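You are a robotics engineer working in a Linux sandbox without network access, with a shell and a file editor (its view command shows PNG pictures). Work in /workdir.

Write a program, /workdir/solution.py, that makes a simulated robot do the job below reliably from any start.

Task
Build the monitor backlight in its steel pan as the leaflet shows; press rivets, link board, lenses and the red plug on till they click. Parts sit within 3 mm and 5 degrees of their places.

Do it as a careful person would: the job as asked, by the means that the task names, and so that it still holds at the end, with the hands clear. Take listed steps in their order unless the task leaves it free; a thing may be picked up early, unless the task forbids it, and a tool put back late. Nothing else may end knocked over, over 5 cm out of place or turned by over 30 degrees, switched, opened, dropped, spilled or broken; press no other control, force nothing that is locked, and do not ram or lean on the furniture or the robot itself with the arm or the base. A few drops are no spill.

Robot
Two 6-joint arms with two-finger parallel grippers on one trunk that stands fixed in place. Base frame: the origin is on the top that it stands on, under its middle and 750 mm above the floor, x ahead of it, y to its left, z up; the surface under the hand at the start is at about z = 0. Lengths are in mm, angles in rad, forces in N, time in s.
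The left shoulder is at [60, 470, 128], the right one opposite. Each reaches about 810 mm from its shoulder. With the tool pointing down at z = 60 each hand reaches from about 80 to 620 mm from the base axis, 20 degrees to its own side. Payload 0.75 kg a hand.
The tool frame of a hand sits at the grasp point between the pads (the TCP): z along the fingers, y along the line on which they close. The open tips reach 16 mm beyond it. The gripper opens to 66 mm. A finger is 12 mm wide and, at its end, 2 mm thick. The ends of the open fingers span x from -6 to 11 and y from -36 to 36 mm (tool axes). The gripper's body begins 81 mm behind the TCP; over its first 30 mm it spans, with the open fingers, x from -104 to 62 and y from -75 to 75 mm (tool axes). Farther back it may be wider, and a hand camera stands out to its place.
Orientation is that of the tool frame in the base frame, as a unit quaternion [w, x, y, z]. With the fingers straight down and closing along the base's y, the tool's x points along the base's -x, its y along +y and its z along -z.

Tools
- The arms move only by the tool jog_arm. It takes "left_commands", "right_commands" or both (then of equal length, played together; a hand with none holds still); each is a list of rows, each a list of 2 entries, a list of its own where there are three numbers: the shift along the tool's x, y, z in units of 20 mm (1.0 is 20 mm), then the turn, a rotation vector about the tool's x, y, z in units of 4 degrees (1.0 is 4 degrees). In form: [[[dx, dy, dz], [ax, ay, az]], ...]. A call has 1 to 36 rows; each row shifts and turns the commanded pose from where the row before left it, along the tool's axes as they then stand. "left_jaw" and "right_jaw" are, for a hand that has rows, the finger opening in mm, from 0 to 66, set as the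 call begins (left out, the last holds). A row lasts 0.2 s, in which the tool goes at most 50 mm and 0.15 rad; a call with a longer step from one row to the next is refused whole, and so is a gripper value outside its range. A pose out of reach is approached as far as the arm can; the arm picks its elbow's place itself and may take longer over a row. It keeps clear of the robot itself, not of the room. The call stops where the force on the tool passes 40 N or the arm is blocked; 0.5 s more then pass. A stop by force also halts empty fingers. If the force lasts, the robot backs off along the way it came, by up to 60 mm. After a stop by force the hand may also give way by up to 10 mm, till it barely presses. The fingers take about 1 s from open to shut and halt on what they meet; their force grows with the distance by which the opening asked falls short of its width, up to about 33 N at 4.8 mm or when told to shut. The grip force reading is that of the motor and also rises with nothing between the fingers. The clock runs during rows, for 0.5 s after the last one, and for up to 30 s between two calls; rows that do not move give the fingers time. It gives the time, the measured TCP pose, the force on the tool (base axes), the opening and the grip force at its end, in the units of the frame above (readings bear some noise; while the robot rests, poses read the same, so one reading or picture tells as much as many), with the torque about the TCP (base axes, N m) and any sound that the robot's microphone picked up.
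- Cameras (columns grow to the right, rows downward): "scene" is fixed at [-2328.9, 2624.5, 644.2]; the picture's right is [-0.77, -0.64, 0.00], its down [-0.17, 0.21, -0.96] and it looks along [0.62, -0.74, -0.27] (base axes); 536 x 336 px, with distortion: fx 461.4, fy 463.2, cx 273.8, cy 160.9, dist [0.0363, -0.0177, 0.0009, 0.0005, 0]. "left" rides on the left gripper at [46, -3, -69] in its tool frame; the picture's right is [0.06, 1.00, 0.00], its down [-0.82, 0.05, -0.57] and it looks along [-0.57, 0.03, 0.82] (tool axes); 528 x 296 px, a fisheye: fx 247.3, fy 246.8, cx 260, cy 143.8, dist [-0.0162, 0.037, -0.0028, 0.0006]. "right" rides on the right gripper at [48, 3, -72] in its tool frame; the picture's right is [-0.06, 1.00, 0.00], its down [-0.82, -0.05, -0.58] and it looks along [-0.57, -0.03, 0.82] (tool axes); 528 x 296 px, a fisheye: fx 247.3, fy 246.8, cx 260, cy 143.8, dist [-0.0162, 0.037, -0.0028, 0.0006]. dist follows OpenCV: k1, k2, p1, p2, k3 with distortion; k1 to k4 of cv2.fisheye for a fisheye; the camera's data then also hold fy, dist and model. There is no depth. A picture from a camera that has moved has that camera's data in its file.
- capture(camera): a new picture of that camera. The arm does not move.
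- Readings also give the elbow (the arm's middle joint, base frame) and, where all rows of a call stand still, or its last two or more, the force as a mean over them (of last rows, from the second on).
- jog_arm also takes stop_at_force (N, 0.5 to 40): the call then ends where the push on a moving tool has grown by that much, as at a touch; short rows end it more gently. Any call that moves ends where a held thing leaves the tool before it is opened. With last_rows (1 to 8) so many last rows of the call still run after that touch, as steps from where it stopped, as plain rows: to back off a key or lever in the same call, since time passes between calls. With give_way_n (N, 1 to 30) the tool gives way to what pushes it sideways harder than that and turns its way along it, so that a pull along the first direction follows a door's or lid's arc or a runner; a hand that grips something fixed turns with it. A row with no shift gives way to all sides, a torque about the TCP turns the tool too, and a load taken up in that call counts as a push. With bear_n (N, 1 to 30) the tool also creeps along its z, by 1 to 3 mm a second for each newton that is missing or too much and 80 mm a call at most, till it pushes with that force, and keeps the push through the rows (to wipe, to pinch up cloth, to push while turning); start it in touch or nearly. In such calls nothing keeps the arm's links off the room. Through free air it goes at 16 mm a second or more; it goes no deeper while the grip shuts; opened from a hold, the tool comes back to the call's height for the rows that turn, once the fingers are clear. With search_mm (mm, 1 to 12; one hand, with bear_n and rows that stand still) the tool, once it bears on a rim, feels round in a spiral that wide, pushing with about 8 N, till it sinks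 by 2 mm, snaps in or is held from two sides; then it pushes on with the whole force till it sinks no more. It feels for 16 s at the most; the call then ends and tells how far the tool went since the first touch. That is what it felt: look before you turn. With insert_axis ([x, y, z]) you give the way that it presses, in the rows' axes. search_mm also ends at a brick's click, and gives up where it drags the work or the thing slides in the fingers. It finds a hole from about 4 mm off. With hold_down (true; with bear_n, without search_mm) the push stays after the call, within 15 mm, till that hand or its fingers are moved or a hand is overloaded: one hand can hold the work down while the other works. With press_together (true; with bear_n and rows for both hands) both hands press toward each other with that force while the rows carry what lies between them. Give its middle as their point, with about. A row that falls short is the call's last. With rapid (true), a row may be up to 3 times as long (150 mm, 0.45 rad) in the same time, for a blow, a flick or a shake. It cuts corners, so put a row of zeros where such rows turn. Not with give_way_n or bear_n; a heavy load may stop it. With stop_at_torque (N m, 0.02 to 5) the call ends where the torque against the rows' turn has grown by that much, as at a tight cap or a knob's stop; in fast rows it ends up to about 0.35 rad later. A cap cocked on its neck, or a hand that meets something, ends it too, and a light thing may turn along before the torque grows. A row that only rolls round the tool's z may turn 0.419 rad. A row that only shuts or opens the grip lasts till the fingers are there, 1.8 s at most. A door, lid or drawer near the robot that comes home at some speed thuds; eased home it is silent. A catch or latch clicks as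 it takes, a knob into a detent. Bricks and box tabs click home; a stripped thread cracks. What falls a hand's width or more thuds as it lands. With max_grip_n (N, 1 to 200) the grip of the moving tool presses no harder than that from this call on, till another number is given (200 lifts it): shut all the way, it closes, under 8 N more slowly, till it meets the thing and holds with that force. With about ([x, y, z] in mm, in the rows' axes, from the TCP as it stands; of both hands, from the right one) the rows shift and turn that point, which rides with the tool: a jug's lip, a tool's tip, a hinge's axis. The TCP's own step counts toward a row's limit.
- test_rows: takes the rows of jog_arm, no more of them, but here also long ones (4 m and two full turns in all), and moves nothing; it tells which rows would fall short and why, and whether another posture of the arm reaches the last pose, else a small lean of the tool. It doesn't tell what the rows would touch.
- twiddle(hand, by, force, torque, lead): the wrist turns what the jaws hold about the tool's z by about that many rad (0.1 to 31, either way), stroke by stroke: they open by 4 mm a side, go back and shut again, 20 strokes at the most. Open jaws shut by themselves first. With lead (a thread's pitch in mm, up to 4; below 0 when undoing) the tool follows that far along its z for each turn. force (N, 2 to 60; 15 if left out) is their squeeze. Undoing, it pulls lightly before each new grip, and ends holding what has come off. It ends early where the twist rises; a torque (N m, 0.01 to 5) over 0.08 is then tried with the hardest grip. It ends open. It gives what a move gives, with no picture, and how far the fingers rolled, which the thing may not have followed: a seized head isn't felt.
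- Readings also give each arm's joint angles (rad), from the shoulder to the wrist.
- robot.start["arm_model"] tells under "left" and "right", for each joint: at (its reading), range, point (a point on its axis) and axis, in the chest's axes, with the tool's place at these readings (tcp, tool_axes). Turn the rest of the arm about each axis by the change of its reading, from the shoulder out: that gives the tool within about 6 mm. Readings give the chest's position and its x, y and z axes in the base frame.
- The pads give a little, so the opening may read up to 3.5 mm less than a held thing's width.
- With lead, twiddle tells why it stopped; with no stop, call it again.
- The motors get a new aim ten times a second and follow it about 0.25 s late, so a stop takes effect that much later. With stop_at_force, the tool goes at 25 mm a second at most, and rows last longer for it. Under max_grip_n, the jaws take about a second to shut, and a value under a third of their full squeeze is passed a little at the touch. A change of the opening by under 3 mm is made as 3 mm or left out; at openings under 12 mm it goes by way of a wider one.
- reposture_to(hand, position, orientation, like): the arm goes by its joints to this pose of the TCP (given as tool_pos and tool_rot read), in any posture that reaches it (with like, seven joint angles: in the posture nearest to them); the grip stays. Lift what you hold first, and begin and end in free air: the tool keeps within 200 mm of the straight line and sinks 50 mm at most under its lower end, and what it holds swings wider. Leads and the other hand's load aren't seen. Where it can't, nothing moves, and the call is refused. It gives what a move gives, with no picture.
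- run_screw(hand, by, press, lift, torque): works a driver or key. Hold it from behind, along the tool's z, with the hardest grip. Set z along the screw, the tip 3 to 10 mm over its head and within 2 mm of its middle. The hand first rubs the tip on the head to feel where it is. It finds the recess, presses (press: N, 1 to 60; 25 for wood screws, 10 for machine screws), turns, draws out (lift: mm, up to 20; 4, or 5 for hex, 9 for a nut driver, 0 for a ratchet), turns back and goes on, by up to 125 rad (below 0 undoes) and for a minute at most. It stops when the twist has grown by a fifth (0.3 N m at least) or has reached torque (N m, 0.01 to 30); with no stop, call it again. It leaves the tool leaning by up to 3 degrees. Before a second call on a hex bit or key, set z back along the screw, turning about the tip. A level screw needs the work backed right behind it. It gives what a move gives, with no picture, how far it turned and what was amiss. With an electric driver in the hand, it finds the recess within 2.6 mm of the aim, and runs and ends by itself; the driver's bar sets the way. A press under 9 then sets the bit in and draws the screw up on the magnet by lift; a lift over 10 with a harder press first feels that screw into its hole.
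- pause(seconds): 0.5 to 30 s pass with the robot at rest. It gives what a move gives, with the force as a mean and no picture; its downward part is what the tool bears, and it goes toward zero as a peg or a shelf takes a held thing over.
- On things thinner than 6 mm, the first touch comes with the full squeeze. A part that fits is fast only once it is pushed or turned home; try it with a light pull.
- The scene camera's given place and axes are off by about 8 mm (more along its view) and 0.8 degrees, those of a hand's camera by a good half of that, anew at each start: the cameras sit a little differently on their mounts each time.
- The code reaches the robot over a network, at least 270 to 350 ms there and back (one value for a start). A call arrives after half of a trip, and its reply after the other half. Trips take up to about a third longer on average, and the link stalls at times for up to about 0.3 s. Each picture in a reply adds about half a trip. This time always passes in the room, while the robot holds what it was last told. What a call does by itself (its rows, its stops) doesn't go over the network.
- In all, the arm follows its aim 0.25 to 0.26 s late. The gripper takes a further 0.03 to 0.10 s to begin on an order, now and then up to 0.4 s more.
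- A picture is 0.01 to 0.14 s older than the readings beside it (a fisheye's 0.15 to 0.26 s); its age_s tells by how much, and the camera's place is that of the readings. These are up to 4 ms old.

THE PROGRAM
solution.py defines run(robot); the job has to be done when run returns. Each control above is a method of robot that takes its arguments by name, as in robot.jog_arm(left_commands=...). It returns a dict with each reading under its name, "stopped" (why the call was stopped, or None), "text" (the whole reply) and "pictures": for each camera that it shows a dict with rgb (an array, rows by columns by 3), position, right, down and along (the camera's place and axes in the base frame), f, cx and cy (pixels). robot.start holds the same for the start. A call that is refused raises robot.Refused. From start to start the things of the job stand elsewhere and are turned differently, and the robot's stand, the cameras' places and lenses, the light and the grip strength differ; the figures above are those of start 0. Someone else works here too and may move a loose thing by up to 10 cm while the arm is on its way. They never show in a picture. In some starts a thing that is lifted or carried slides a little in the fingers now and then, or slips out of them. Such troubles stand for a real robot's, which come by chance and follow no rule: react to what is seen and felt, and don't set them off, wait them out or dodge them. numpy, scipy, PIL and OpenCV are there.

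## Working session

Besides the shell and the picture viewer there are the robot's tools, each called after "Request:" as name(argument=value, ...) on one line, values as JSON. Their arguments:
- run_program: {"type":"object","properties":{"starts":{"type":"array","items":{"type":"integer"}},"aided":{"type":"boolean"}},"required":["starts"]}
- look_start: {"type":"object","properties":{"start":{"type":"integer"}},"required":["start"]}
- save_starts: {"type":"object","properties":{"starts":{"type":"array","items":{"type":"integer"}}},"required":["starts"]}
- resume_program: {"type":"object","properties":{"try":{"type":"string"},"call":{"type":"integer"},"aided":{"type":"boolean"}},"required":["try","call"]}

Start 0 reads:
clock: 0.0
left_tool_pos: [339.2, 96.4, 212.1]
left_tool_rot: [-0.007, 0.004, 1.0, 0.009]
left_wrist_force: [0.4, -1.0, 0.0]
left_torque: [-0.02, 0.0, -0.01]
left_grip_width: 65.9
left_gripper_force: 0.0
left_joint angles: [0.929, 0.405, 0.0, 1.061, 0.0, 1.7, 0.922]
left_elbow: [163.0, 332.0, 380.1]
right_tool_pos: [289.5, -203.7, 304.5]
right_tool_rot: [-0.006, -0.002, 1.0, -0.007]
right_wrist_force: [-0.7, 0.8, -0.3]
right_torque: [-0.02, -0.01, 0.03]
right_grip_width: 65.9
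right_gripper_force: 0.0
right_joint angles: [0.859, 0.019, 0.0, 1.292, 0.0, 1.85, 0.855]
right_elbow: [103.1, -421.1, 427.1]
chest position: [0.0, 0.0, 128.0]
chest axes: [[1.0, 0.0004, 0.0], [-0.0004, 1.0, 0.0], [0.0, 0.0, 1.0]]
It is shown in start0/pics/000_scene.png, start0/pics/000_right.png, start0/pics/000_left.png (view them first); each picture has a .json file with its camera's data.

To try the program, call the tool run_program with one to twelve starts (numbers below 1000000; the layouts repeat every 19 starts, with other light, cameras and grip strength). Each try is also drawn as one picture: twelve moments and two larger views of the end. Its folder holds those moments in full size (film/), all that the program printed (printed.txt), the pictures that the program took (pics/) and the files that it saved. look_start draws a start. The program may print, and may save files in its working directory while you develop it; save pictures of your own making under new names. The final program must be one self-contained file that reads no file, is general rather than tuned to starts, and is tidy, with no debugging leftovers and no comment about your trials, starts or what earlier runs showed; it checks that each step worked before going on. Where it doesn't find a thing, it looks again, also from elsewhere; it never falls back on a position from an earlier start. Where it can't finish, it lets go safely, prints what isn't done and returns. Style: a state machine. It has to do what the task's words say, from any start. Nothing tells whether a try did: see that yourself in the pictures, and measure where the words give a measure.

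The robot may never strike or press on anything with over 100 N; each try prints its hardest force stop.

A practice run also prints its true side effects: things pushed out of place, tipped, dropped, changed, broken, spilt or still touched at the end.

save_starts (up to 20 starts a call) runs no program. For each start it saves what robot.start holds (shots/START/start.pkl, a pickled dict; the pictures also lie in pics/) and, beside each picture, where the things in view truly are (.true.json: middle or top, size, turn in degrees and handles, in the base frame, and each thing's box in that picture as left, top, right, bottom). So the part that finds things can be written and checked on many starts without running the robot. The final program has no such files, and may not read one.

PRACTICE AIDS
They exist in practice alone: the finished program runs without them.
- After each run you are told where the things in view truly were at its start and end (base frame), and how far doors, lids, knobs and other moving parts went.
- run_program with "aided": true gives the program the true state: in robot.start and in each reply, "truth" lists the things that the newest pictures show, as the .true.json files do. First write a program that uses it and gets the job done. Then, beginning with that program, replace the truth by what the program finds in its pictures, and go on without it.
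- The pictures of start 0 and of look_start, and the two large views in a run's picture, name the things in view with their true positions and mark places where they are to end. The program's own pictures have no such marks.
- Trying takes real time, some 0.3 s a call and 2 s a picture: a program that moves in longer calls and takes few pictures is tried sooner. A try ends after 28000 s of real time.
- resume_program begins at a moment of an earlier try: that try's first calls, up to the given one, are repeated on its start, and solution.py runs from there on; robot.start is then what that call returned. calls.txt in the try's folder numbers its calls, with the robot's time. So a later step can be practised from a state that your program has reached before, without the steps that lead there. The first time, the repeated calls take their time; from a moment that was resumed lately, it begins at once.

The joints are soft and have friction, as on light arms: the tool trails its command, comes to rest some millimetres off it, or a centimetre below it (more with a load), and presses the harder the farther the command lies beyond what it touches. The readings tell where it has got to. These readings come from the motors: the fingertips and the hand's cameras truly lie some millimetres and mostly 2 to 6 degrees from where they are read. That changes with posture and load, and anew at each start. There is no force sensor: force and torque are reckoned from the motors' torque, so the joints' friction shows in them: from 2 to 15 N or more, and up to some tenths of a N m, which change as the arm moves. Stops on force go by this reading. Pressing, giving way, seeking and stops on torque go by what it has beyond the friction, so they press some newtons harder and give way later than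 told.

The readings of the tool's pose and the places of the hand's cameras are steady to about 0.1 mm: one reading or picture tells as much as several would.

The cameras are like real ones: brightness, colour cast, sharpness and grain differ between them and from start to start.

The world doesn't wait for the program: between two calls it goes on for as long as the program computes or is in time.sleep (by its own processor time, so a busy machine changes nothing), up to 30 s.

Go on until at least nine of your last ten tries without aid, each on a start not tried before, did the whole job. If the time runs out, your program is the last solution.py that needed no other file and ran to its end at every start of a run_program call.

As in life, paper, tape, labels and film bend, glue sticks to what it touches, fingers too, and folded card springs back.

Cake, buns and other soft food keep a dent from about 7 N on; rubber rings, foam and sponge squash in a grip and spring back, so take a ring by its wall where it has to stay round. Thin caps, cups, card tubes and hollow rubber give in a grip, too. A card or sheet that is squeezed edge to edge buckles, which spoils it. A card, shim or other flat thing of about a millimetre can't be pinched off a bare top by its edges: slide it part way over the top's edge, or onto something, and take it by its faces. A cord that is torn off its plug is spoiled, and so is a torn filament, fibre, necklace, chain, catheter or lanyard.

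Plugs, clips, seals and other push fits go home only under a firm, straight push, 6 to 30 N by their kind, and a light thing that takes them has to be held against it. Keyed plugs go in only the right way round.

```bash
cd /workdir; ls -laR . | head -50; cat start0/pics/*.json; nproc; free -g; python3 -V
```

```text
.:
total 16
drwxr-xr-x  4 agent agent 4096 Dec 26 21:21 .
drwxr-xr-x 22 root  root  4096 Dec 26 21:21 ..
drwxr-xr-x  2 agent agent 4096 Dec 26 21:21 pics
drwxr-xr-x  3 agent agent 4096 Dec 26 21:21 start0

./pics:
total 8
drwxr-xr-x 2 agent agent 4096 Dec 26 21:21 .
drwxr-xr-x 4 agent agent 4096 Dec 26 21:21 ..

./start0:
total 12
drwxr-xr-x 3 agent agent 4096 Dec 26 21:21 .
drwxr-xr-x 4 agent agent 4096 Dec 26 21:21 ..
drwxr-xr-x 2 agent agent 4096 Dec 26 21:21 pics

./start0/pics:
total 728
drwxr-xr-x 2 agent agent   4096 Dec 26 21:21 .
drwxr-xr-x 3 agent agent   4096 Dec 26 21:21 ..
-rw-r--r-- 1 agent agent    268 Jan  1  1970 000_left.json
-rw-r--r-- 1 agent agent 220811 Jan  1  1970 000_left.png
-rw-r--r-- 1 agent agent    273 Jan  1  1970 000_right.json
-rw-r--r-- 1 agent agent 210399 Jan  1  1970 000_right.png
-rw-r--r-- 1 agent agent    276 Jan  1  1970 000_scene.json
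-rw-r--r-- 1 agent agent 289689 Jan  1  1970 000_scene.png
{"position": [293.4, 92.4, 281.4], "right": [-0.0524, 0.9984, 0.019], "down": [0.8246, 0.0325, 0.5648], "along": [0.5634, 0.0454, -0.825], "f": 247.3, "cx": 260.0, "cy": 143.8, "fy": 246.8, "dist": [-0.0162, 0.037, -0.0028, 0.0006], "model": "fisheye", "age_s": 0.202}{"position": [242.1, -198.9, 376.1], "right": [0.057, 0.9983, -0.0152], "down": [0.8233, -0.0384, 0.5663], "along": [0.5647, -0.0448, -0.8241], "f": 247.3, "cx": 260.0, "cy": 143.8, "fy": 246.8, "dist": [-0.0162, 0.037, -0.0028, 0.0006], "model": "fisheye", "age_s": 0.193}{"position": [-2328.9, 2624.5, 644.2], "right": [-0.7681, -0.6404, 0.0], "down": [-0.173, 0.2075, -0.9628], "along": [0.6166, -0.7395, -0.2702], "f": 461.4, "cx": 273.8, "cy": 160.9, "fy": 463.2, "dist": [0.0363, -0.0177, 0.0009, 0.0005, 0], "model": "radial", "age_s": 0.132}2
               total        used        free      shared  buff/cache   available
Mem:               3           0           3           0           0           3
Swap:              0           0           0
Python 3.13.15
```

View /workdir/start0/pics/000_scene.png

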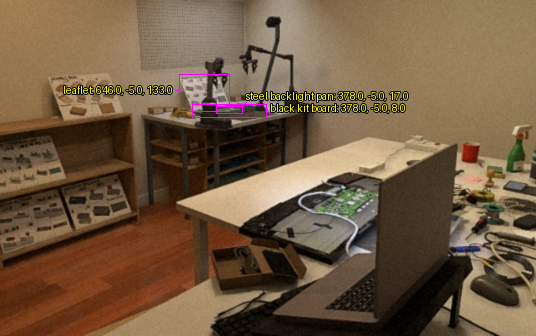

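View /workdir/start0/pics/000_right.png

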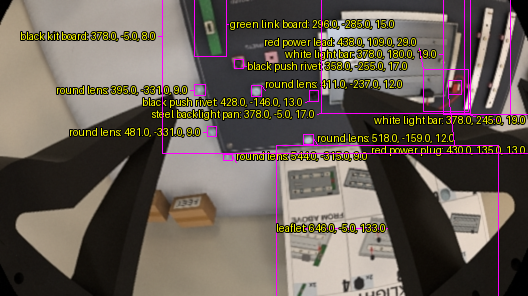

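View /workdir/start0/pics/000_left.png

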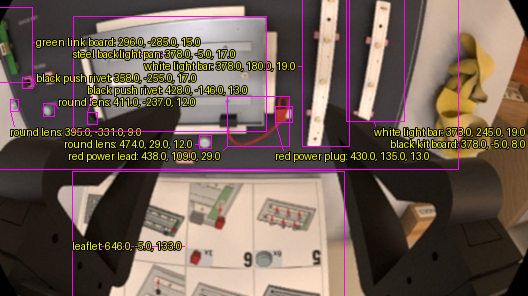

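Request:
save_starts(starts=[0,1,2,3,4,5,6,7,8,9,10,11,12,13,14,15,16,17,18])

```text
shots/0: start.pkl, pics/000_scene.true.json, pics/000_right.true.json, pics/000_left.true.json
shots/1: start.pkl, pics/000_scene.true.json, pics/000_right.true.json, pics/000_left.true.json
shots/2: start.pkl, pics/000_scene.true.json, pics/000_right.true.json, pics/000_left.true.json
shots/3: start.pkl, pics/000_scene.true.json, pics/000_right.true.json, pics/000_left.true.json
shots/4: start.pkl, pics/000_scene.true.json, pics/000_right.true.json, pics/000_left.true.json
shots/5: start.pkl, pics/000_scene.true.json, pics/000_right.true.json, pics/000_left.true.json
shots/6: start.pkl, pics/000_scene.true.json, pics/000_right.true.json, pics/000_left.true.json
shots/7: start.pkl, pics/000_scene.true.json, pics/000_right.true.json, pics/000_left.true.json
shots/8: start.pkl, pics/000_scene.true.json, pics/000_right.true.json, pics/000_left.true.json
shots/9: start.pkl, pics/000_scene.true.json, pics/000_right.true.json, pics/000_left.true.json
shots/10: start.pkl, pics/000_scene.true.json, pics/000_right.true.json, pics/000_left.true.json
shots/11: start.pkl, pics/000_scene.true.json, pics/000_right.true.json, pics/000_left.true.json
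shots/12: start.pkl, pics/000_scene.true.json, pics/000_right.true.json, pics/000_left.true.json
shots/13: start.pkl, pics/000_scene.true.json, pics/000_right.true.json, pics/000_left.true.json
shots/14: start.pkl, pics/000_scene.true.json, pics/000_right.true.json, pics/000_left.true.json
shots/15: start.pkl, pics/000_scene.true.json, pics/000_right.true.json, pics/000_left.true.json
shots/16: start.pkl, pics/000_scene.true.json, pics/000_right.true.json, pics/000_left.true.json
shots/17: start.pkl, pics/000_scene.true.json, pics/000_right.true.json, pics/000_left.true.json
shots/18: start.pkl, pics/000_scene.true.json, pics/000_right.true.json, pics/000_left.true.json
```

```bash
cd /workdir; ls shots/0 shots/0/pics; cat shots/0/pics/000_right.true.json; echo; cat shots/0/pics/000_left.true.json; echo; python3 -c "
import pickle
d=pickle.load(open('shots/0/start.pkl','rb'))
for k,v in d.items():
    if k=='pictures':
        for c,p in v.items():
            print(c,{kk:(vv.shape if hasattr(vv,'shape') and kk=='rgb' else vv) for kk,vv in p.items()})
    else: print(k,':',v)
"
```

```text
shots/0:
pics
start.pkl

shots/0/pics:
000_left.json
000_left.png
000_left.true.json
000_right.json
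000_right.png
000_right.true.json
000_scene.json
000_scene.png
000_scene.true.json
{"time_s": 0.0, "things": [{"name": "white light bar", "centre": [378.0, 180.0, 19.0], "size": [200.0, 18.0, 8.0], "yaw": 0.0, "tilt": 0, "foot_top_z": [15.0, 23.0], "box": [443, -8, 510, 114]}, {"name": "white light bar", "centre": [378.0, 245.0, 19.0], "size": [200.0, 18.0, 8.0], "yaw": 0.0, "tilt": 0, "foot_top_z": [15.0, 23.0], "box": [464, -8, 532, 114]}, {"name": "round lens", "centre": [474.0, 29.0, 12.0], "size": [17.0, 17.0, 10.0], "yaw": 139.0, "tilt": 0, "foot_top_z": [7.0, 17.0]}, {"name": "round lens", "centre": [411.0, -237.0, 12.0], "size": [17.0, 17.0, 10.0], "yaw": 120.0, "tilt": 0, "foot_top_z": [7.0, 17.0], "box": [251, 85, 261, 96]}, {"name": "round lens", "centre": [395.0, -331.0, 9.0], "size": [17.0, 17.0, 10.0], "yaw": 1.0, "tilt": 38, "foot_top_z": [0.0, 18.0], "box": [194, 84, 205, 95]}, {"name": "black push rivet", "centre": [428.0, -146.0, 13.0], "size": [12.0, 12.0, 16.0], "yaw": -64.0, "tilt": 91, "foot_top_z": [6.0, 20.0], "box": [309, 90, 318, 101]}, {"name": "round lens", "centre": [518.0, -159.0, 12.0], "size": [17.0, 17.0, 10.0], "yaw": 158.0, "tilt": 0, "foot_top_z": [7.0, 17.0], "box": [303, 134, 313, 144]}, {"name": "round lens", "centre": [481.0, -331.0, 9.0], "size": [17.0, 17.0, 10.0], "yaw": 111.0, "tilt": 36, "foot_top_z": [-1.0, 19.0], "box": [207, 126, 216, 136]}, {"name": "round lens", "centre": [544.0, -315.0, 9.0], "size": [17.0, 17.0, 10.0], "yaw": 24.0, "tilt": 39, "foot_top_z": [-2.0, 20.0], "box": [223, 154, 232, 160]}, {"name": "black push rivet", "centre": [358.0, -255.0, 17.0], "size": [12.0, 12.0, 16.0], "yaw": -90.0, "tilt": 0, "foot_top_z": [9.0, 25.0], "box": [234, 59, 243, 68]}, {"name": "green link board", "centre": [296.0, -285.0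, 15.0], "size": [16.0, 88.0, 17.0], "yaw": 90.0, "tilt": 0, "foot_top_z": [7.0, 24.0], "box": [194, -4, 226, 56]}, {"name": "red power plug", "centre": [430.0, 135.0, 13.0], "size": [12.0, 18.0, 20.0], "yaw": -62.0, "tilt": 90, "foot_top_z": [7.0, 19.0], "box": [448, 80, 461, 94]}, {"name": "red power lead", "centre": [438.0, 109.0, 29.0], "corners": [[404.0, 136.0, 25.0], [443.0, 65.0, 23.0], [467.0, 78.0, 29.0], [415.0, 136.0, 36.0]], "top_z": 37.0, "box": [423, 69, 468, 111]}, {"name": "steel backlight pan", "centre": [378.0, -5.0, 17.0], "size": [230.0, 136.0, 19.0], "yaw": -90.0, "tilt": 0, "foot_top_z": [7.0, 26.0], "box": [321, -2, 470, 113]}, {"name": "black kit board", "centre": [378.0, -5.0, 8.0], "size": [640.0, 320.0, 16.0], "yaw": -90.0, "tilt": 0, "foot_top_z": [0.0, 16.0], "box": [162, -83, 551, 153]}, {"name": "leaflet", "centre": [646.0, -5.0, 133.0], "size": [420.0, 193.0, 265.0], "yaw": -90.0, "tilt": 0, "foot_top_z": [0.0, 265.0], "box": [276, 145, 498, 315]}]}
{"time_s": 0.0, "things": [{"name": "white light bar", "centre": [378.0, 180.0, 19.0], "size": [200.0, 18.0, 8.0], "yaw": 0.0, "tilt": 0, "foot_top_z": [15.0, 23.0], "box": [302, -9, 349, 146]}, {"name": "white light bar", "centre": [378.0, 245.0, 19.0], "size": [200.0, 18.0, 8.0], "yaw": 0.0, "tilt": 0, "foot_top_z": [15.0, 23.0], "box": [346, -4, 404, 121]}, {"name": "round lens", "centre": [474.0, 29.0, 12.0], "size": [17.0, 17.0, 10.0], "yaw": 139.0, "tilt": 0, "foot_top_z": [7.0, 17.0], "box": [199, 135, 211, 148]}, {"name": "round lens", "centre": [411.0, -237.0, 12.0], "size": [17.0, 17.0, 10.0], "yaw": 120.0, "tilt": 0, "foot_top_z": [7.0, 17.0], "box": [43, 103, 54, 116]}, {"name": "round lens", "centre": [395.0, -331.0, 9.0], "size": [17.0, 17.0, 10.0], "yaw": 1.0, "tilt": 38, "foot_top_z":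 [0.0, 18.0], "box": [10, 99, 18, 111]}, {"name": "black push rivet", "centre": [428.0, -146.0, 13.0], "size": [12.0, 12.0, 16.0], "yaw": -64.0, "tilt": 91, "foot_top_z": [6.0, 20.0], "box": [87, 112, 97, 124]}, {"name": "round lens", "centre": [518.0, -159.0, 12.0], "size": [17.0, 17.0, 10.0], "yaw": 158.0, "tilt": 0, "foot_top_z": [7.0, 17.0]}, {"name": "round lens", "centre": [481.0, -331.0, 9.0], "size": [17.0, 17.0, 10.0], "yaw": 111.0, "tilt": 36, "foot_top_z": [-1.0, 19.0]}, {"name": "round lens", "centre": [544.0, -315.0, 9.0], "size": [17.0, 17.0, 10.0], "yaw": 24.0, "tilt": 39, "foot_top_z": [-2.0, 20.0]}, {"name": "black push rivet", "centre": [358.0, -255.0, 17.0], "size": [12.0, 12.0, 16.0], "yaw": -90.0, "tilt": 0, "foot_top_z": [9.0, 25.0], "box": [22, 77, 32, 88]}, {"name": "green link board", "centre": [296.0, -285.0, 15.0], "size": [16.0, 88.0, 17.0], "yaw": 90.0, "tilt": 0, "foot_top_z": [7.0, 24.0], "box": [-15, 7, 32, 82]}, {"name": "red power plug", "centre": [430.0, 135.0, 13.0], "size": [12.0, 18.0, 20.0], "yaw": -62.0, "tilt": 90, "foot_top_z": [7.0, 19.0], "box": [275, 106, 292, 122]}, {"name": "red power lead", "centre": [438.0, 109.0, 29.0], "corners": [[404.0, 136.0, 25.0], [443.0, 65.0, 23.0], [467.0, 78.0, 29.0], [415.0, 136.0, 36.0]], "top_z": 37.0, "box": [227, 96, 289, 146]}, {"name": "steel backlight pan", "centre": [378.0, -5.0, 17.0], "size": [230.0, 136.0, 19.0], "yaw": -90.0, "tilt": 0, "foot_top_z": [7.0, 26.0], "box": [73, 16, 266, 131]}, {"name": "black kit board", "centre": [378.0, -5.0, 8.0], "size": [640.0, 320.0, 16.0], "yaw": -90.0, "tilt": 0, "foot_top_z": [0.0, 16.0], "box": [-30, -41, 458, 169]}, {"name": "leaflet", "centre": [646.0, -5.0, 133.0], "size": [420.0, 193.0, 265.0], "yaw": -90.0, "tilt": 0, "foot_top_z": [0.0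, 265.0], "box": [72, 171, 344, 327]}]}
stopped : None
text : clock: 0.0
left_tool_pos: [339.2, 96.4, 212.1]
left_tool_rot: [-0.007, 0.004, 1.0, 0.009]
left_wrist_force: [0.4, -1.0, 0.0]
left_torque: [-0.02, 0.0, -0.01]
left_grip_width: 65.9
left_gripper_force: 0.0
left_joint angles: [0.929, 0.405, 0.0, 1.061, 0.0, 1.7, 0.922]
left_elbow: [163.0, 332.0, 380.1]
right_tool_pos: [289.5, -203.7, 304.5]
right_tool_rot: [-0.006, -0.002, 1.0, -0.007]
right_wrist_force: [-0.7, 0.8, -0.3]
right_torque: [-0.02, -0.01, 0.03]
right_grip_width: 65.9
right_gripper_force: 0.0
right_joint angles: [0.859, 0.019, 0.0, 1.292, 0.0, 1.85, 0.855]
right_elbow: [103.1, -421.1, 427.1]
chest position: [0.0, 0.0, 128.0]
chest axes: [[1.0, 0.0004, 0.0], [-0.0004, 1.0, 0.0], [0.0, 0.0, 1.0]]
clock : 0.0
left_tool_pos : [339.2, 96.4, 212.1]
left_tool_rot : [-0.007, 0.004, 1.0, 0.009]
left_wrist_force : [0.4, -1.0, 0.0]
left_torque : [-0.02, 0.0, -0.01]
left_grip_width : 65.9
left_gripper_force : 0.0
left_joint angles : [0.929, 0.405, 0.0, 1.061, 0.0, 1.7, 0.922]
left_elbow : [163.0, 332.0, 380.1]
right_tool_pos : [289.5, -203.7, 304.5]
right_tool_rot : [-0.006, -0.002, 1.0, -0.007]
right_wrist_force : [-0.7, 0.8, -0.3]
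right_torque : [-0.02, -0.01, 0.03]
right_grip_width : 65.9
right_gripper_force : 0.0
right_joint angles : [0.859, 0.019, 0.0, 1.292, 0.0, 1.85, 0.855]
right_elbow : [103.1, -421.1, 427.1]
chest position : [0.0, 0.0, 128.0]
chest axes : [[1.0, 0.0004, 0.0], [-0.0004, 1.0, 0.0], [0.0, 0.0, 1.0]]
scene {'position': array([-2328.9,  2624.5,   644.2]), 'right': array([-0.7681, -0.6404,  0.    ]), 'down': array([-0.173 ,  0.2075, -0.9628]), 'along': array([ 0.6166, -0.7395, -0.2702]), 'f': 461.4, 'cx': 273.8, 'cy': 160.9, 'fy': 463.2, 'dist': array([ 0.0363, -0.0177,  0.0009,  0.0005,  0.    ]), 'model': 'radial', 'age_s': 0.132, 'rgb': (336, 536, 3)}
right {'position': array([ 242.1, -198.9,  376.1]), 'right': array([ 0.057 ,  0.9983, -0.0152]), 'down': array([ 0.8233, -0.0384,  0.5663]), 'along': array([ 0.5647, -0.0448, -0.8241]), 'f': 247.3, 'cx': 260.0, 'cy': 143.8, 'fy': 246.8, 'dist': array([-0.0162,  0.037 , -0.0028,  0.0006]), 'model': 'fisheye', 'age_s': 0.193, 'rgb': (296, 528, 3)}
left {'position': array([293.4,  92.4, 281.4]), 'right': array([-0.0524,  0.9984,  0.019 ]), 'down': array([0.8246, 0.0325, 0.5648]), 'along': array([ 0.5634,  0.0454, -0.825 ]), 'f': 247.3, 'cx': 260.0, 'cy': 143.8, 'fy': 246.8, 'dist': array([-0.0162,  0.037 , -0.0028,  0.0006]), 'model': 'fisheye', 'age_s': 0.202, 'rgb': (296, 528, 3)}
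arm_model : {'left': {'at': [0.92904, 0.40422, 0.0, 1.06151, 0.00035, 1.70013, 0.92101], 'range': [[-3.05433, 3.05433], [-1.81514, 1.22173], [0.0, 0.0], [0.03491, 3.10669], [-3.05433, 3.05433], [-1.8326, 2.19911], [-3.05433, 3.05433]], 'point': [[60.0, 470.0, -48.0], [60.0, 470.0, 0.0], [60.0, 470.0, 0.0], [163.4, 331.6, 252.4], [282.5, 172.3, 273.4], [342.0, 92.7, 283.9], [340.5, 94.7, 179.2]], 'axis': [[0.0, 0.0, -1.0], [0.801, 0.5987, 0.0], [0.0, 0.0, 0.0], [0.801, 0.5987, 0.0], [-0.5954, 0.7966, -0.1049], [0.801, 0.5986, -0.0004], [0.0148, -0.0191, 0.9997]], 'slides': [False, False, False, False, False, False, False], 'tcp': [339.1, 96.5, 84.2], 'tool_axes': [[-0.9999, 0.0071, 0.0141], [0.0074, 0.9998, 0.019], [-0.014, 0.0191, -0.9997]]}, 'right': {'at': [0.85888, 0.01885, 0.0, 1.29154, 0.0007, 1.85005, 0.85556], 'range': [[-3.05433, 3.05433], [-1.81514, 1.22173], [0.0, 0.0], [0.03491, 3.10669], [-3.05433, 3.05433], [-1.8326, 2.19911], [-3.05433, 3.05433]], 'point': [[60.0, -470.0, -48.0], [60.0, -470.0, 0.0], [60.0, -470.0, 0.0], [102.6, -420.6, 298.9], [228.9, -274.3, 350.3], [292.0, -201.1, 376.1], [290.6, -202.6, 271.4]], 'axis': [[0.0, 0.0, 1.0], [-0.7571, 0.6533, 0.0], [0.0, 0.0, 0.0], [-0.7571, 0.6533, 0.0], [0.6312, 0.7316, 0.2575], [-0.7572, 0.6531, 0.0007], [-0.0128, -0.0138, -0.9998]], 'slides': [False, False, False, False, False, False, False], 'tcp': [289.5, -203.9, 176.4], 'tool_axes': [[-0.9999, -0.0027, 0.0121], [-0.0029, 0.9999, -0.0138], [-0.012, -0.0138, -0.9998]]}}
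```

```bash
cd /workdir; mkdir -p v; cat > mont.py <<'EOF'
import sys, cv2, numpy as np
def mont(files, out, cols=2, scale=2):
    ims=[cv2.imread(f) for f in files]
    ims=[cv2.resize(i,None,fx=scale,fy=scale,interpolation=cv2.INTER_CUBIC) for i in ims]
    h=max(i.shape[0] for i in ims); w=max(i.shape[1] for i in ims)
    rows=(len(ims)+cols-1)//cols
    M=np.zeros((rows*h,cols*w,3),np.uint8)
    for k,i in enumerate(ims):
        r,c=divmod(k,cols); M[r*h:r*h+i.shape[0],c*w:c*w+i.shape[1]]=i
        cv2.putText(M,files[k].split('/')[-1][:-4],(c*w+4,r*h+14),0,0.45,(0,255,255),1)
    cv2.imwrite(out,M)
if __name__=='__main__':
    mont(sys.argv[4:],sys.argv[1],int(sys.argv[2]),float(sys.argv[3]))
EOF
python3 mont.py v/a.png 1 2.5 shots/0/pics/000_left.png shots/0/pics/000_right.png
python3 - <<'EOF'
import json,pickle
for s in range(19):
    T={}
    for c in ['left','right','scene']:
        for t in json.load(open(f'shots/{s}/pics/000_{c}.true.json'))['things']:
            T[(t['name'],tuple(t['centre']))]=t
    d=pickle.load(open(f'shots/{s}/start.pkl','rb'))
    print('==',s,d['left_tool_pos'],d['right_tool_pos'])
    for k in sorted(T):
        t=T[k]
        if 'lead' in t['name']: continue
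        print('  ',t['name'][-10:],[int(x) for x in t['centre']],t.get('yaw'),t.get('tilt'),end=';')
    print()
EOF
```

```text
== 0 [339.2, 96.4, 212.1] [289.5, -203.7, 304.5]
    kit board [378, -5, 8] -90.0 0;   push rivet [358, -255, 17] -90.0 0;   push rivet [428, -146, 13] -64.0 91;   link board [296, -285, 15] 90.0 0;   leaflet [646, -5, 133] -90.0 0;   power plug [430, 135, 13] -62.0 90;   round lens [395, -331, 9] 1.0 38;   round lens [411, -237, 12] 120.0 0;   round lens [474, 29, 12] 139.0 0;   round lens [481, -331, 9] 111.0 36;   round lens [518, -159, 12] 158.0 0;   round lens [544, -315, 9] 24.0 39;   klight pan [378, -5, 17] -90.0 0;    light bar [378, 180, 19] 0.0 0;    light bar [378, 245, 19] 0.0 0;
== 1 [328.1, 128.4, 212.6] [268.9, -101.9, 213.2]
    kit board [328, 45, 8] -90.0 0;   push rivet [312, -294, 6] -92.0 91;   push rivet [407, -139, 13] -56.0 91;   link board [238, -180, 15] 0.0 0;   leaflet [596, 45, 133] -90.0 0;   power plug [381, 187, 13] 153.0 90;   round lens [286, -125, 12] -83.0 0;   round lens [334, -244, 12] 25.0 0;   round lens [362, -284, 5] 62.0 0;   round lens [429, -213, 12] 165.0 0;   round lens [456, -263, 12] 61.0 0;   round lens [457, 119, 12] -137.0 0;   klight pan [328, 45, 17] -90.0 0;    light bar [328, 230, 19] 0.0 0;    light bar [328, 295, 19] 0.0 0;
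== 2 [343.3, 80.0, 211.8] [301.7, -183.9, 259.3]
    kit board [328, 45, 8] -90.0 0;   push rivet [281, -330, 6] -146.0 91;   push rivet [330, -118, 13] 18.0 91;   link board [246, -247, 15] -73.0 0;   leaflet [596, 45, 133] -90.0 0;   power plug [421, 182, 13] 131.0 86;   round lens [283, -107, 12] -58.0 0;   round lens [337, -213, 12] 119.0 0;   round lens [371, -222, 12] -83.0 0;   round lens [429, -230, 12] 85.0 0;   round lens [470, -165, 12] -115.0 0;   round lens [478, -235, 12] -53.0 0;   klight pan [328, 45, 17] -90.0 0;    light bar [328, 230, 19] 0.0 0;    light bar [328, 295, 19] 0.0 0;
== 3 [396.2, 470.2, 282.9] [303.6, -288.6, 288.7]
   ips carton [588, 345, 21] -96.0 0;   push rivet [236, -383, 6] 86.0 91;   push rivet [409, 79, 13] -54.0 91;   link board [190, -288, 15] 163.0 0;   ges carton [578, 465, 26] -93.0 0;   power plug [272, 54, 16] 6.0 90;   round lens [266, -162, 12] -116.0 0;   round lens [305, -158, 12] 61.0 0;   round lens [308, -242, 12] -15.0 0;   round lens [410, -292, 12] -54.0 0;   round lens [424, -236, 12] -62.0 0;   round lens [432, -334, 5] -144.0 0;   klight pan [278, -5, 17] -90.0 0;    light bar [278, 180, 19] 0.0 0;    light bar [278, 245, 19] 0.0 0;   llow cloth [304, 422, 22] None None;
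== 4 [327.7, 130.8, 257.8] [360.9, -206.9, 214.2]
    kit board [328, 45, 8] -90.0 0;   push rivet [215, -307, 6] -143.0 91;   push rivet [427, -62, 13] -22.0 91;   link board [238, -180, 15] 0.0 0;   leaflet [596, 45, 133] -90.0 0;   power plug [381, 187, 13] -121.0 90;   round lens [338, -244, 12] 62.0 0;   round lens [377, -269, 12] -170.0 0;   round lens [400, -232, 12] -11.0 0;   round lens [427, -30, 12] 31.0 0;   round lens [429, 91, 12] 119.0 0;   round lens [451, -269, 12] 82.0 0;   klight pan [328, 45, 17] -90.0 0;    light bar [328, 230, 19] 0.0 0;    light bar [328, 295, 19] 0.0 0;
== 5 [344.7, 72.6, 211.9] [295.6, -194.2, 296.6]
    kit board [278, -5, 8] -90.0 0;   push rivet [226, -217, 13] -43.0 91;   push rivet [290, -162, 13] -2.0 91;   link board [195, -352, 8] 92.0 0;   leaflet [546, -5, 133] -90.0 0;   power plug [409, 109, 13] -1.0 90;   round lens [319, -315, 12] 89.0 0;   round lens [387, -74, 12] 69.0 0;   round lens [395, -330, 9] -69.0 39;   round lens [410, -182, 12] 70.0 0;   round lens [428, -288, 12] -167.0 0;   round lens [444, -236, 9] -84.0 42;   klight pan [278, -5, 17] -90.0 0;    light bar [278, 180, 19] 0.0 0;    light bar [278, 245, 19] 0.0 0;
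== 6 [283.5, 56.1, 261.8] [288.1, -206.3, 291.7]
    kit board [328, 45, 8] -90.0 0;   push rivet [273, -175, 13] 25.0 91;   push rivet [451, -156, 13] -80.0 91;   link board [261, -262, 15] -34.0 0;   leaflet [596, 45, 133] -90.0 0;   power plug [453, 121, 13] -30.0 90;   round lens [329, -179, 12] -29.0 0;   round lens [334, -267, 12] 142.0 0;   round lens [432, -40, 12] -49.0 0;   round lens [433, -269, 12] 180.0 0;   round lens [468, -83, 12] -170.0 0;   round lens [498, -280, 5] 124.0 0;   klight pan [328, 45, 17] -90.0 0;    light bar [328, 230, 19] 0.0 0;    light bar [328, 295, 19] 0.0 0;
== 7 [340.8, 88.6, 212.4] [305.4, -177.0, 237.9]
    kit board [328, 45, 8] -90.0 0;   push rivet [240, -283, 6] 170.0 91;   push rivet [476, -99, 13] 36.0 91;   link board [238, -180, 15] 0.0 0;   leaflet [601, 30, 133] -89.0 0;   power plug [429, 59, 13] 9.0 90;   round lens [345, -215, 12] -13.0 0;   round lens [351, -282, 9] 153.0 33;   round lens [417, 187, 12] 96.0 0;   round lens [422, -252, 12] 85.0 0;   round lens [429, -91, 12] 40.0 0;   round lens [462, -177, 12] 142.0 0;   klight pan [328, 45, 17] -90.0 0;    light bar [328, 230, 19] 0.0 0;    light bar [328, 295, 19] 0.0 0;
== 8 [284.7, 49.0, 260.8] [300.1, -186.9, 294.2]
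    kit board [278, 45, 8] -90.0 0;   push rivet [263, -231, 13] -77.0 91;   push rivet [385, -32, 13] -27.0 91;   link board [232, -175, 15] -93.0 0;   leaflet [546, 45, 133] -90.0 0;   power plug [329, 187, 13] -10.0 90;   round lens [305, -245, 12] 163.0 0;   round lens [372, 32, 12] -113.0 0;   round lens [403, -282, 9] 163.0 31;   round lens [413, -207, 12] -13.0 0;   round lens [421, -7, 12] 52.0 0;   round lens [443, -254, 9] 138.0 41;   klight pan [278, 45, 17] -90.0 0;    light bar [278, 230, 19] 0.0 0;    light bar [278, 295, 19] 0.0 0;
== 9 [329.8, 125.1, 213.2] [308.0, -172.8, 275.1]
    kit board [378, 45, 8] -90.0 0;   push rivet [301, -157, 13] -72.0 91;   link board [320, -307, 12] 25.0 6;   leaflet [646, 45, 133] -90.0 0;   power plug [485, 75, 13] -75.0 90;   round lens [403, -180, 12] -113.0 0;   round lens [443, -273, 12] -163.0 0;   round lens [443, -232, 12] 148.0 0;   round lens [516, -181, 12] -147.0 0;   round lens [522, -89, 12] 67.0 0;   klight pan [378, 45, 17] -90.0 0;    light bar [378, 230, 19] 0.0 0;    light bar [378, 295, 19] 0.0 0;   llow cloth [404, 472, 22] None None;
== 10 [329.3, 127.1, 213.3] [313.9, -160.3, 213.8]
    kit board [328, 45, 8] -90.0 0;   push rivet [242, -186, 13] -33.0 91;   push rivet [467, -153, 13] 47.0 91;   link board [216, -284, 13] -149.0 52;   leaflet [596, 45, 133] -90.0 0;   power plug [378, 187, 13] -6.0 90;   round lens [328, -259, 12] 15.0 0;   round lens [349, -221, 12] -4.0 0;   round lens [357, -182, 12] -35.0 0;   round lens [366, -284, 5] -75.0 0;   round lens [467, -44, 12] 178.0 0;   klight pan [328, 45, 17] -90.0 0;    light bar [328, 230, 19] 0.0 0;    light bar [328, 295, 19] 0.0 0;   llow cloth [354, 472, 22] None None;
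== 11 [287.5, -7.3, 211.1] [291.7, -300.7, 336.6]
    kit board [328, -5, 8] -90.0 0;   push rivet [271, -261, 13] 14.0 91;   push rivet [437, 43, 13] -59.0 91;   link board [231, -336, 12] 135.0 58;   leaflet [596, -5, 133] -90.0 0;   power plug [383, 134, 13] 105.0 90;   round lens [343, -273, 12] 28.0 0;   round lens [379, -308, 12] -54.0 0;   round lens [391, -211, 12] -126.0 0;   round lens [454, -285, 12] -63.0 0;   round lens [454, -183, 12] 44.0 0;   round lens [497, -327, 5] 125.0 0;   klight pan [328, -5, 17] -90.0 0;    light bar [328, 180, 19] 0.0 0;    light bar [328, 245, 19] 0.0 0;
== 12 [337.7, 102.2, 212.5] [289.2, -204.1, 279.2]
    kit board [328, 45, 8] -90.0 0;   push rivet [271, -156, 13] 42.0 91;   push rivet [438, -136, 13] -39.0 91;   link board [310, -317, 8] -140.0 109;   leaflet [596, 45, 133] -90.0 0;   power plug [467, 31, 13] 81.0 90;   round lens [294, -125, 12] 24.0 0;   round lens [341, -189, 12] 167.0 0;   round lens [341, -138, 12] 15.0 0;   round lens [354, -242, 12] -57.0 0;   round lens [396, -217, 12] -44.0 0;   round lens [471, -188, 12] -128.0 0;   klight pan [328, 45, 17] -90.0 0;    light bar [328, 230, 19] 0.0 0;    light bar [328, 295, 19] 0.0 0;
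== 13 [342.2, 82.5, 211.8] [275.9, -221.5, 302.5]
    kit board [328, 45, 8] -90.0 0;   push rivet [257, -294, 6] 88.0 91;   push rivet [427, -63, 13] -3.0 91;   link board [271, -205, 15] -173.0 0;   leaflet [596, 45, 133] -90.0 0;   power plug [377, 185, 13] 10.0 90;   round lens [311, -135, 12] -116.0 0;   round lens [341, -223, 12] -180.0 0;   round lens [395, -213, 12] -4.0 0;   round lens [399, -267, 12] 150.0 0;   round lens [428, 51, 12] 137.0 0;   round lens [467, -245, 12] -12.0 0;   klight pan [328, 45, 17] -90.0 0;    light bar [328, 230, 19] 0.0 0;    light bar [328, 295, 19] 0.0 0;
== 14 [332.2, 117.7, 213.1] [315.5, -157.4, 213.4]
    kit board [328, 45, 8] -90.0 0;   push rivet [280, -178, 13] 90.0 91;   push rivet [361, -96, 13] -67.0 91;   link board [244, -284, 13] -32.0 52;   leaflet [596, 45, 133] -90.0 0;   power plug [322, 104, 16] 12.0 90;   round lens [339, -265, 12] -126.0 0;   round lens [368, -143, 12] 87.0 0;   round lens [416, -192, 12] 83.0 0;   round lens [426, 49, 12] 166.0 0;   round lens [435, -253, 12] -32.0 0;   round lens [516, -187, 5] 77.0 180;   klight pan [328, 45, 17] -90.0 0;    light bar [328, 230, 19] 0.0 0;    light bar [328, 295, 19] 0.0 0;
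== 15 [344.5, 71.1, 211.9] [339.2, -243.8, 214.4]
    kit board [328, 45, 8] -90.0 0;   push rivet [257, -231, 13] -12.0 91;   eet carton [638, -385, 25] -83.0 0;   link board [307, -284, 12] -3.0 6;   leaflet [599, 65, 133] -90.0 0;   power plug [423, 18, 14] -39.0 87;   round lens [320, -128, 12] 140.0 0;   round lens [344, -301, 5] -106.0 180;   round lens [351, -183, 12] 93.0 0;   round lens [468, 147, 12] -100.0 0;   round lens [486, -218, 12] 42.0 0;   round lens [497, -280, 5] -17.0 0;   klight pan [328, 45, 17] -90.0 0;    light bar [328, 230, 19] 0.0 0;    light bar [328, 295, 19] 0.0 0;
== 16 [337.8, 101.7, 212.4] [302.7, -182.9, 248.8]
    kit board [328, 45, 8] -90.0 0;   push rivet [321, -350, 6] -44.0 91;   link board [257, -168, 15] -155.0 0;   leaflet [596, 45, 133] -90.0 0;   power plug [443, 121, 13] 26.0 90;   round lens [365, -281, 9] 22.0 42;   round lens [399, -239, 12] -72.0 0;   round lens [421, 69, 12] 95.0 0;   round lens [455, 84, 12] 102.0 0;   round lens [467, -207, 12] -84.0 0;   round lens [482, -241, 12] 169.0 0;   klight pan [328, 45, 17] -90.0 0;    light bar [328, 230, 19] 0.0 0;    light bar [328, 295, 19] 0.0 0;   llow cloth [354, 472, 22] None None;
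== 17 [335.1, 111.6, 234.4] [295.0, -193.8, 266.4]
    kit board [378, 45, 8] -90.0 0;   push rivet [338, -257, 13] -25.0 91;   push rivet [519, 9, 13] 24.0 91;   link board [288, -180, 15] 0.0 0;   leaflet [650, 67, 133] -91.0 0;   power plug [376, 98, 16] -74.0 90;   round lens [388, -225, 12] 36.0 0;   round lens [412, -281, 9] -177.0 39;   round lens [484, -88, 12] 61.0 0;   round lens [499, -273, 12] 50.0 0;   round lens [520, -82, 12] 180.0 0;   round lens [532, -237, 12] -106.0 0;   klight pan [378, 45, 17] -90.0 0;    light bar [378, 230, 19] 0.0 0;    light bar [378, 295, 19] 0.0 0;
== 18 [328.9, 128.3, 212.5] [372.3, -187.8, 213.3]
    kit board [328, 45, 8] -90.0 0;   push rivet [291, -183, 13] -33.0 91;   push rivet [455, 15, 13] -61.0 91;   link board [289, -266, 15] -1.0 0;   leaflet [596, 45, 133] -90.0 0;   power plug [440, 122, 13] -49.0 90;   round lens [323, 185, 12] 135.0 0;   round lens [434, -281, 9] 150.0 35;   round lens [434, -208, 12] -139.0 0;   round lens [462, 90, 12] -1.0 0;   round lens [479, -267, 12] -57.0 0;   round lens [481, -230, 12] 33.0 0;   klight pan [328, 45, 17] -90.0 0;    light bar [328, 230, 19] 0.0 0;    light bar [328, 295, 19] 0.0 0;
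```

View /workdir/v/a.png

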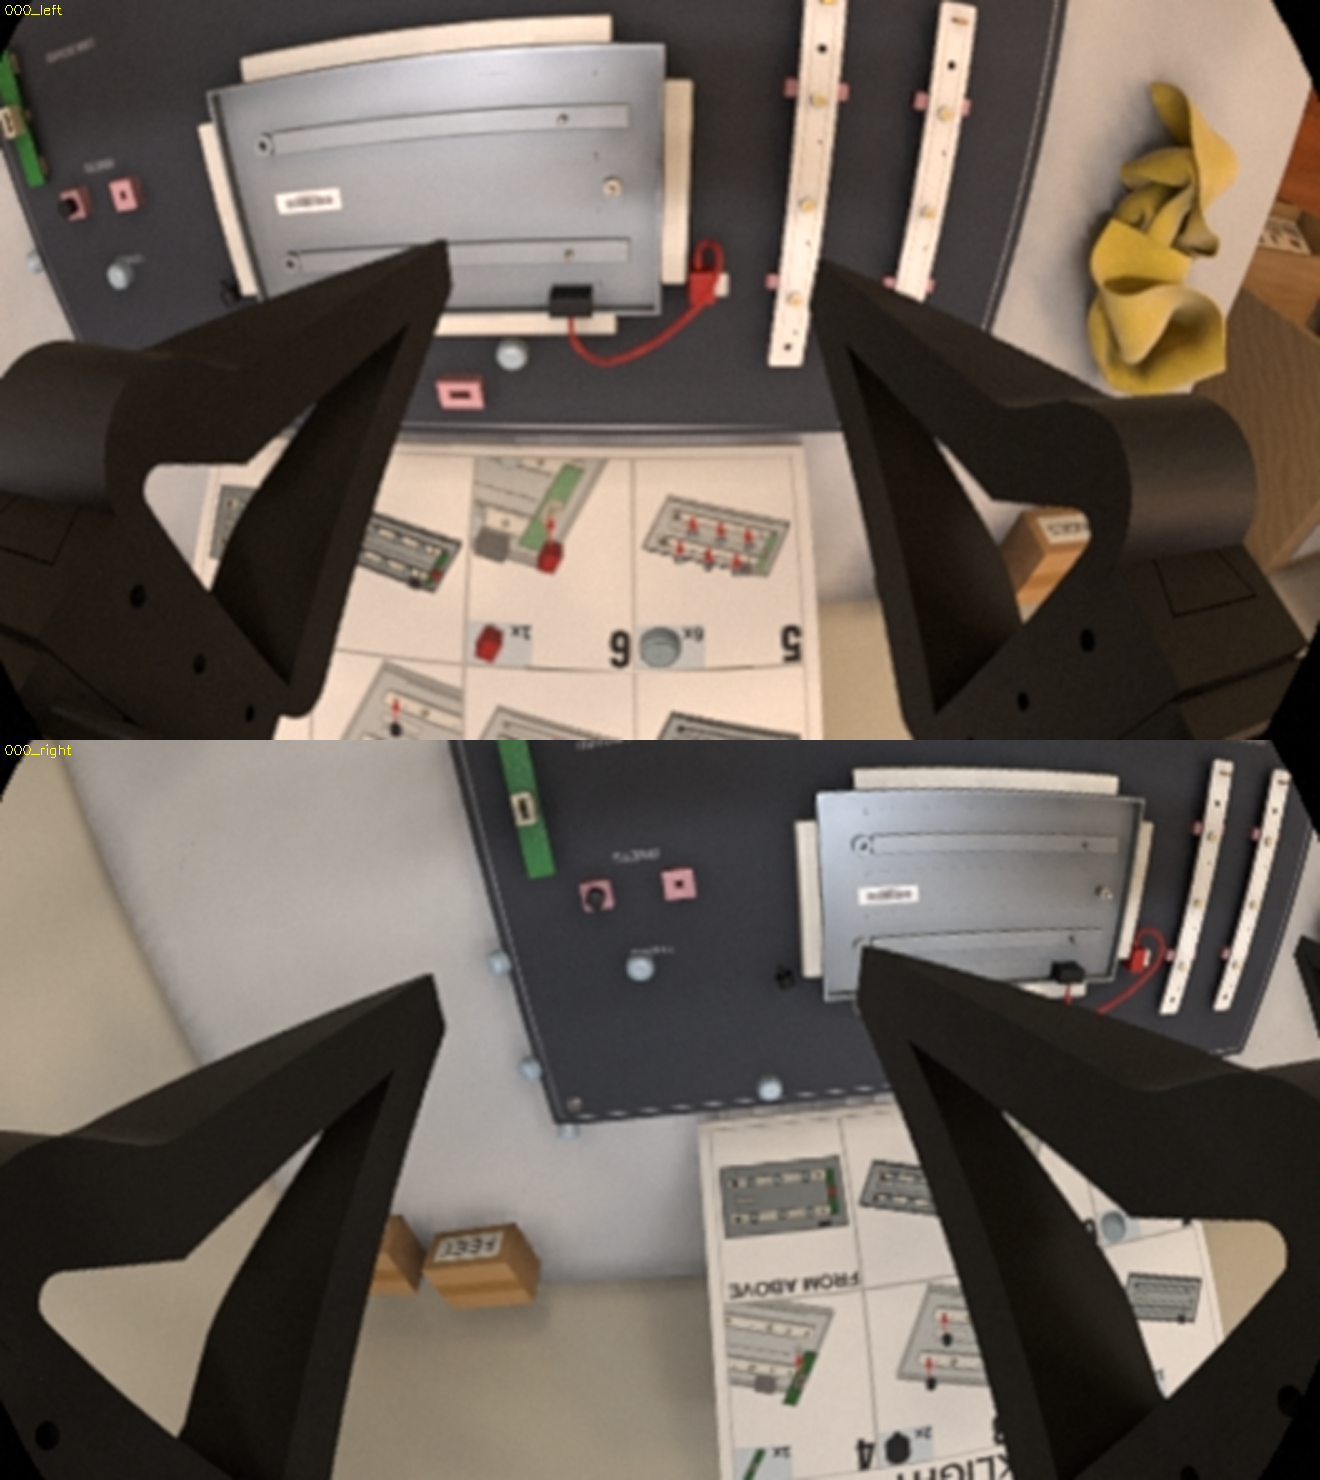

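```bash
cd /workdir; python3 mont.py v/a.png 3 1.2 $(for s in 1 2 3 4 5 6 7 8 9 10 11 12; do echo shots/$s/pics/000_right.png; done); python3 mont.py v/b.png 3 1.2 $(for s in 1 2 3 4 5 6 7 8 9 10 11 12; do echo shots/$s/pics/000_left.png; done); cat shots/0/pics/000_scene.true.json; python3 -c "import scipy, cv2, numpy; print(scipy.__version__, cv2.__version__, numpy.__version__)"; pip list 2>/dev/null; which gcc g++ cc
```

```text
{"time_s": 0.0, "things": [{"name": "white light bar", "centre": [378.0, 180.0, 19.0], "size": [200.0, 18.0, 8.0], "yaw": 0.0, "tilt": 0, "foot_top_z": [15.0, 23.0]}, {"name": "white light bar", "centre": [378.0, 245.0, 19.0], "size": [200.0, 18.0, 8.0], "yaw": 0.0, "tilt": 0, "foot_top_z": [15.0, 23.0]}, {"name": "round lens", "centre": [474.0, 29.0, 12.0], "size": [17.0, 17.0, 10.0], "yaw": 139.0, "tilt": 0, "foot_top_z": [7.0, 17.0]}, {"name": "round lens", "centre": [411.0, -237.0, 12.0], "size": [17.0, 17.0, 10.0], "yaw": 120.0, "tilt": 0, "foot_top_z": [7.0, 17.0]}, {"name": "round lens", "centre": [395.0, -331.0, 9.0], "size": [17.0, 17.0, 10.0], "yaw": 1.0, "tilt": 38, "foot_top_z": [0.0, 18.0]}, {"name": "black push rivet", "centre": [428.0, -146.0, 13.0], "size": [12.0, 12.0, 16.0], "yaw": -64.0, "tilt": 91, "foot_top_z": [6.0, 20.0]}, {"name": "round lens", "centre": [518.0, -159.0, 12.0], "size": [17.0, 17.0, 10.0], "yaw": 158.0, "tilt": 0, "foot_top_z": [7.0, 17.0]}, {"name": "round lens", "centre": [481.0, -331.0, 9.0], "size": [17.0, 17.0, 10.0], "yaw": 111.0, "tilt": 36, "foot_top_z": [-1.0, 19.0]}, {"name": "round lens", "centre": [544.0, -315.0, 9.0], "size": [17.0, 17.0, 10.0], "yaw": 24.0, "tilt": 39, "foot_top_z": [-2.0, 20.0]}, {"name": "black push rivet", "centre": [358.0, -255.0, 17.0], "size": [12.0, 12.0, 16.0], "yaw":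 -90.0, "tilt": 0, "foot_top_z": [9.0, 25.0]}, {"name": "green link board", "centre": [296.0, -285.0, 15.0], "size": [16.0, 88.0, 17.0], "yaw": 90.0, "tilt": 0, "foot_top_z": [7.0, 24.0]}, {"name": "red power plug", "centre": [430.0, 135.0, 13.0], "size": [12.0, 18.0, 20.0], "yaw": -62.0, "tilt": 90, "foot_top_z": [7.0, 19.0]}, {"name": "red power lead", "centre": [438.0, 109.0, 29.0], "corners": [[404.0, 136.0, 25.0], [443.0, 65.0, 23.0], [467.0, 78.0, 29.0], [415.0, 136.0, 36.0]], "top_z": 37.0}, {"name": "steel backlight pan", "centre": [378.0, -5.0, 17.0], "size": [230.0, 136.0, 19.0], "yaw": -90.0, "tilt": 0, "foot_top_z": [7.0, 26.0], "box": [216, 106, 242, 113]}, {"name": "black kit board", "centre": [378.0, -5.0, 8.0], "size": [640.0, 320.0, 16.0], "yaw": -90.0, "tilt": 0, "foot_top_z": [0.0, 16.0], "box": [192, 104, 266, 117]}, {"name": "leaflet", "centre": [646.0, -5.0, 133.0], "size": [420.0, 193.0, 265.0], "yaw": -90.0, "tilt": 0, "foot_top_z": [0.0, 265.0], "box": [179, 74, 229, 111]}]}1.16.1 4.12.0 2.3.5which: no gcc in (/usr/local/sbin:/usr/local/bin:/usr/sbin:/usr/bin:/sbin:/bin)
which: no g++ in (/usr/local/sbin:/usr/local/bin:/usr/sbin:/usr/bin:/sbin:/bin)
which: no cc in (/usr/local/sbin:/usr/local/bin:/usr/sbin:/usr/bin:/sbin:/bin)
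```

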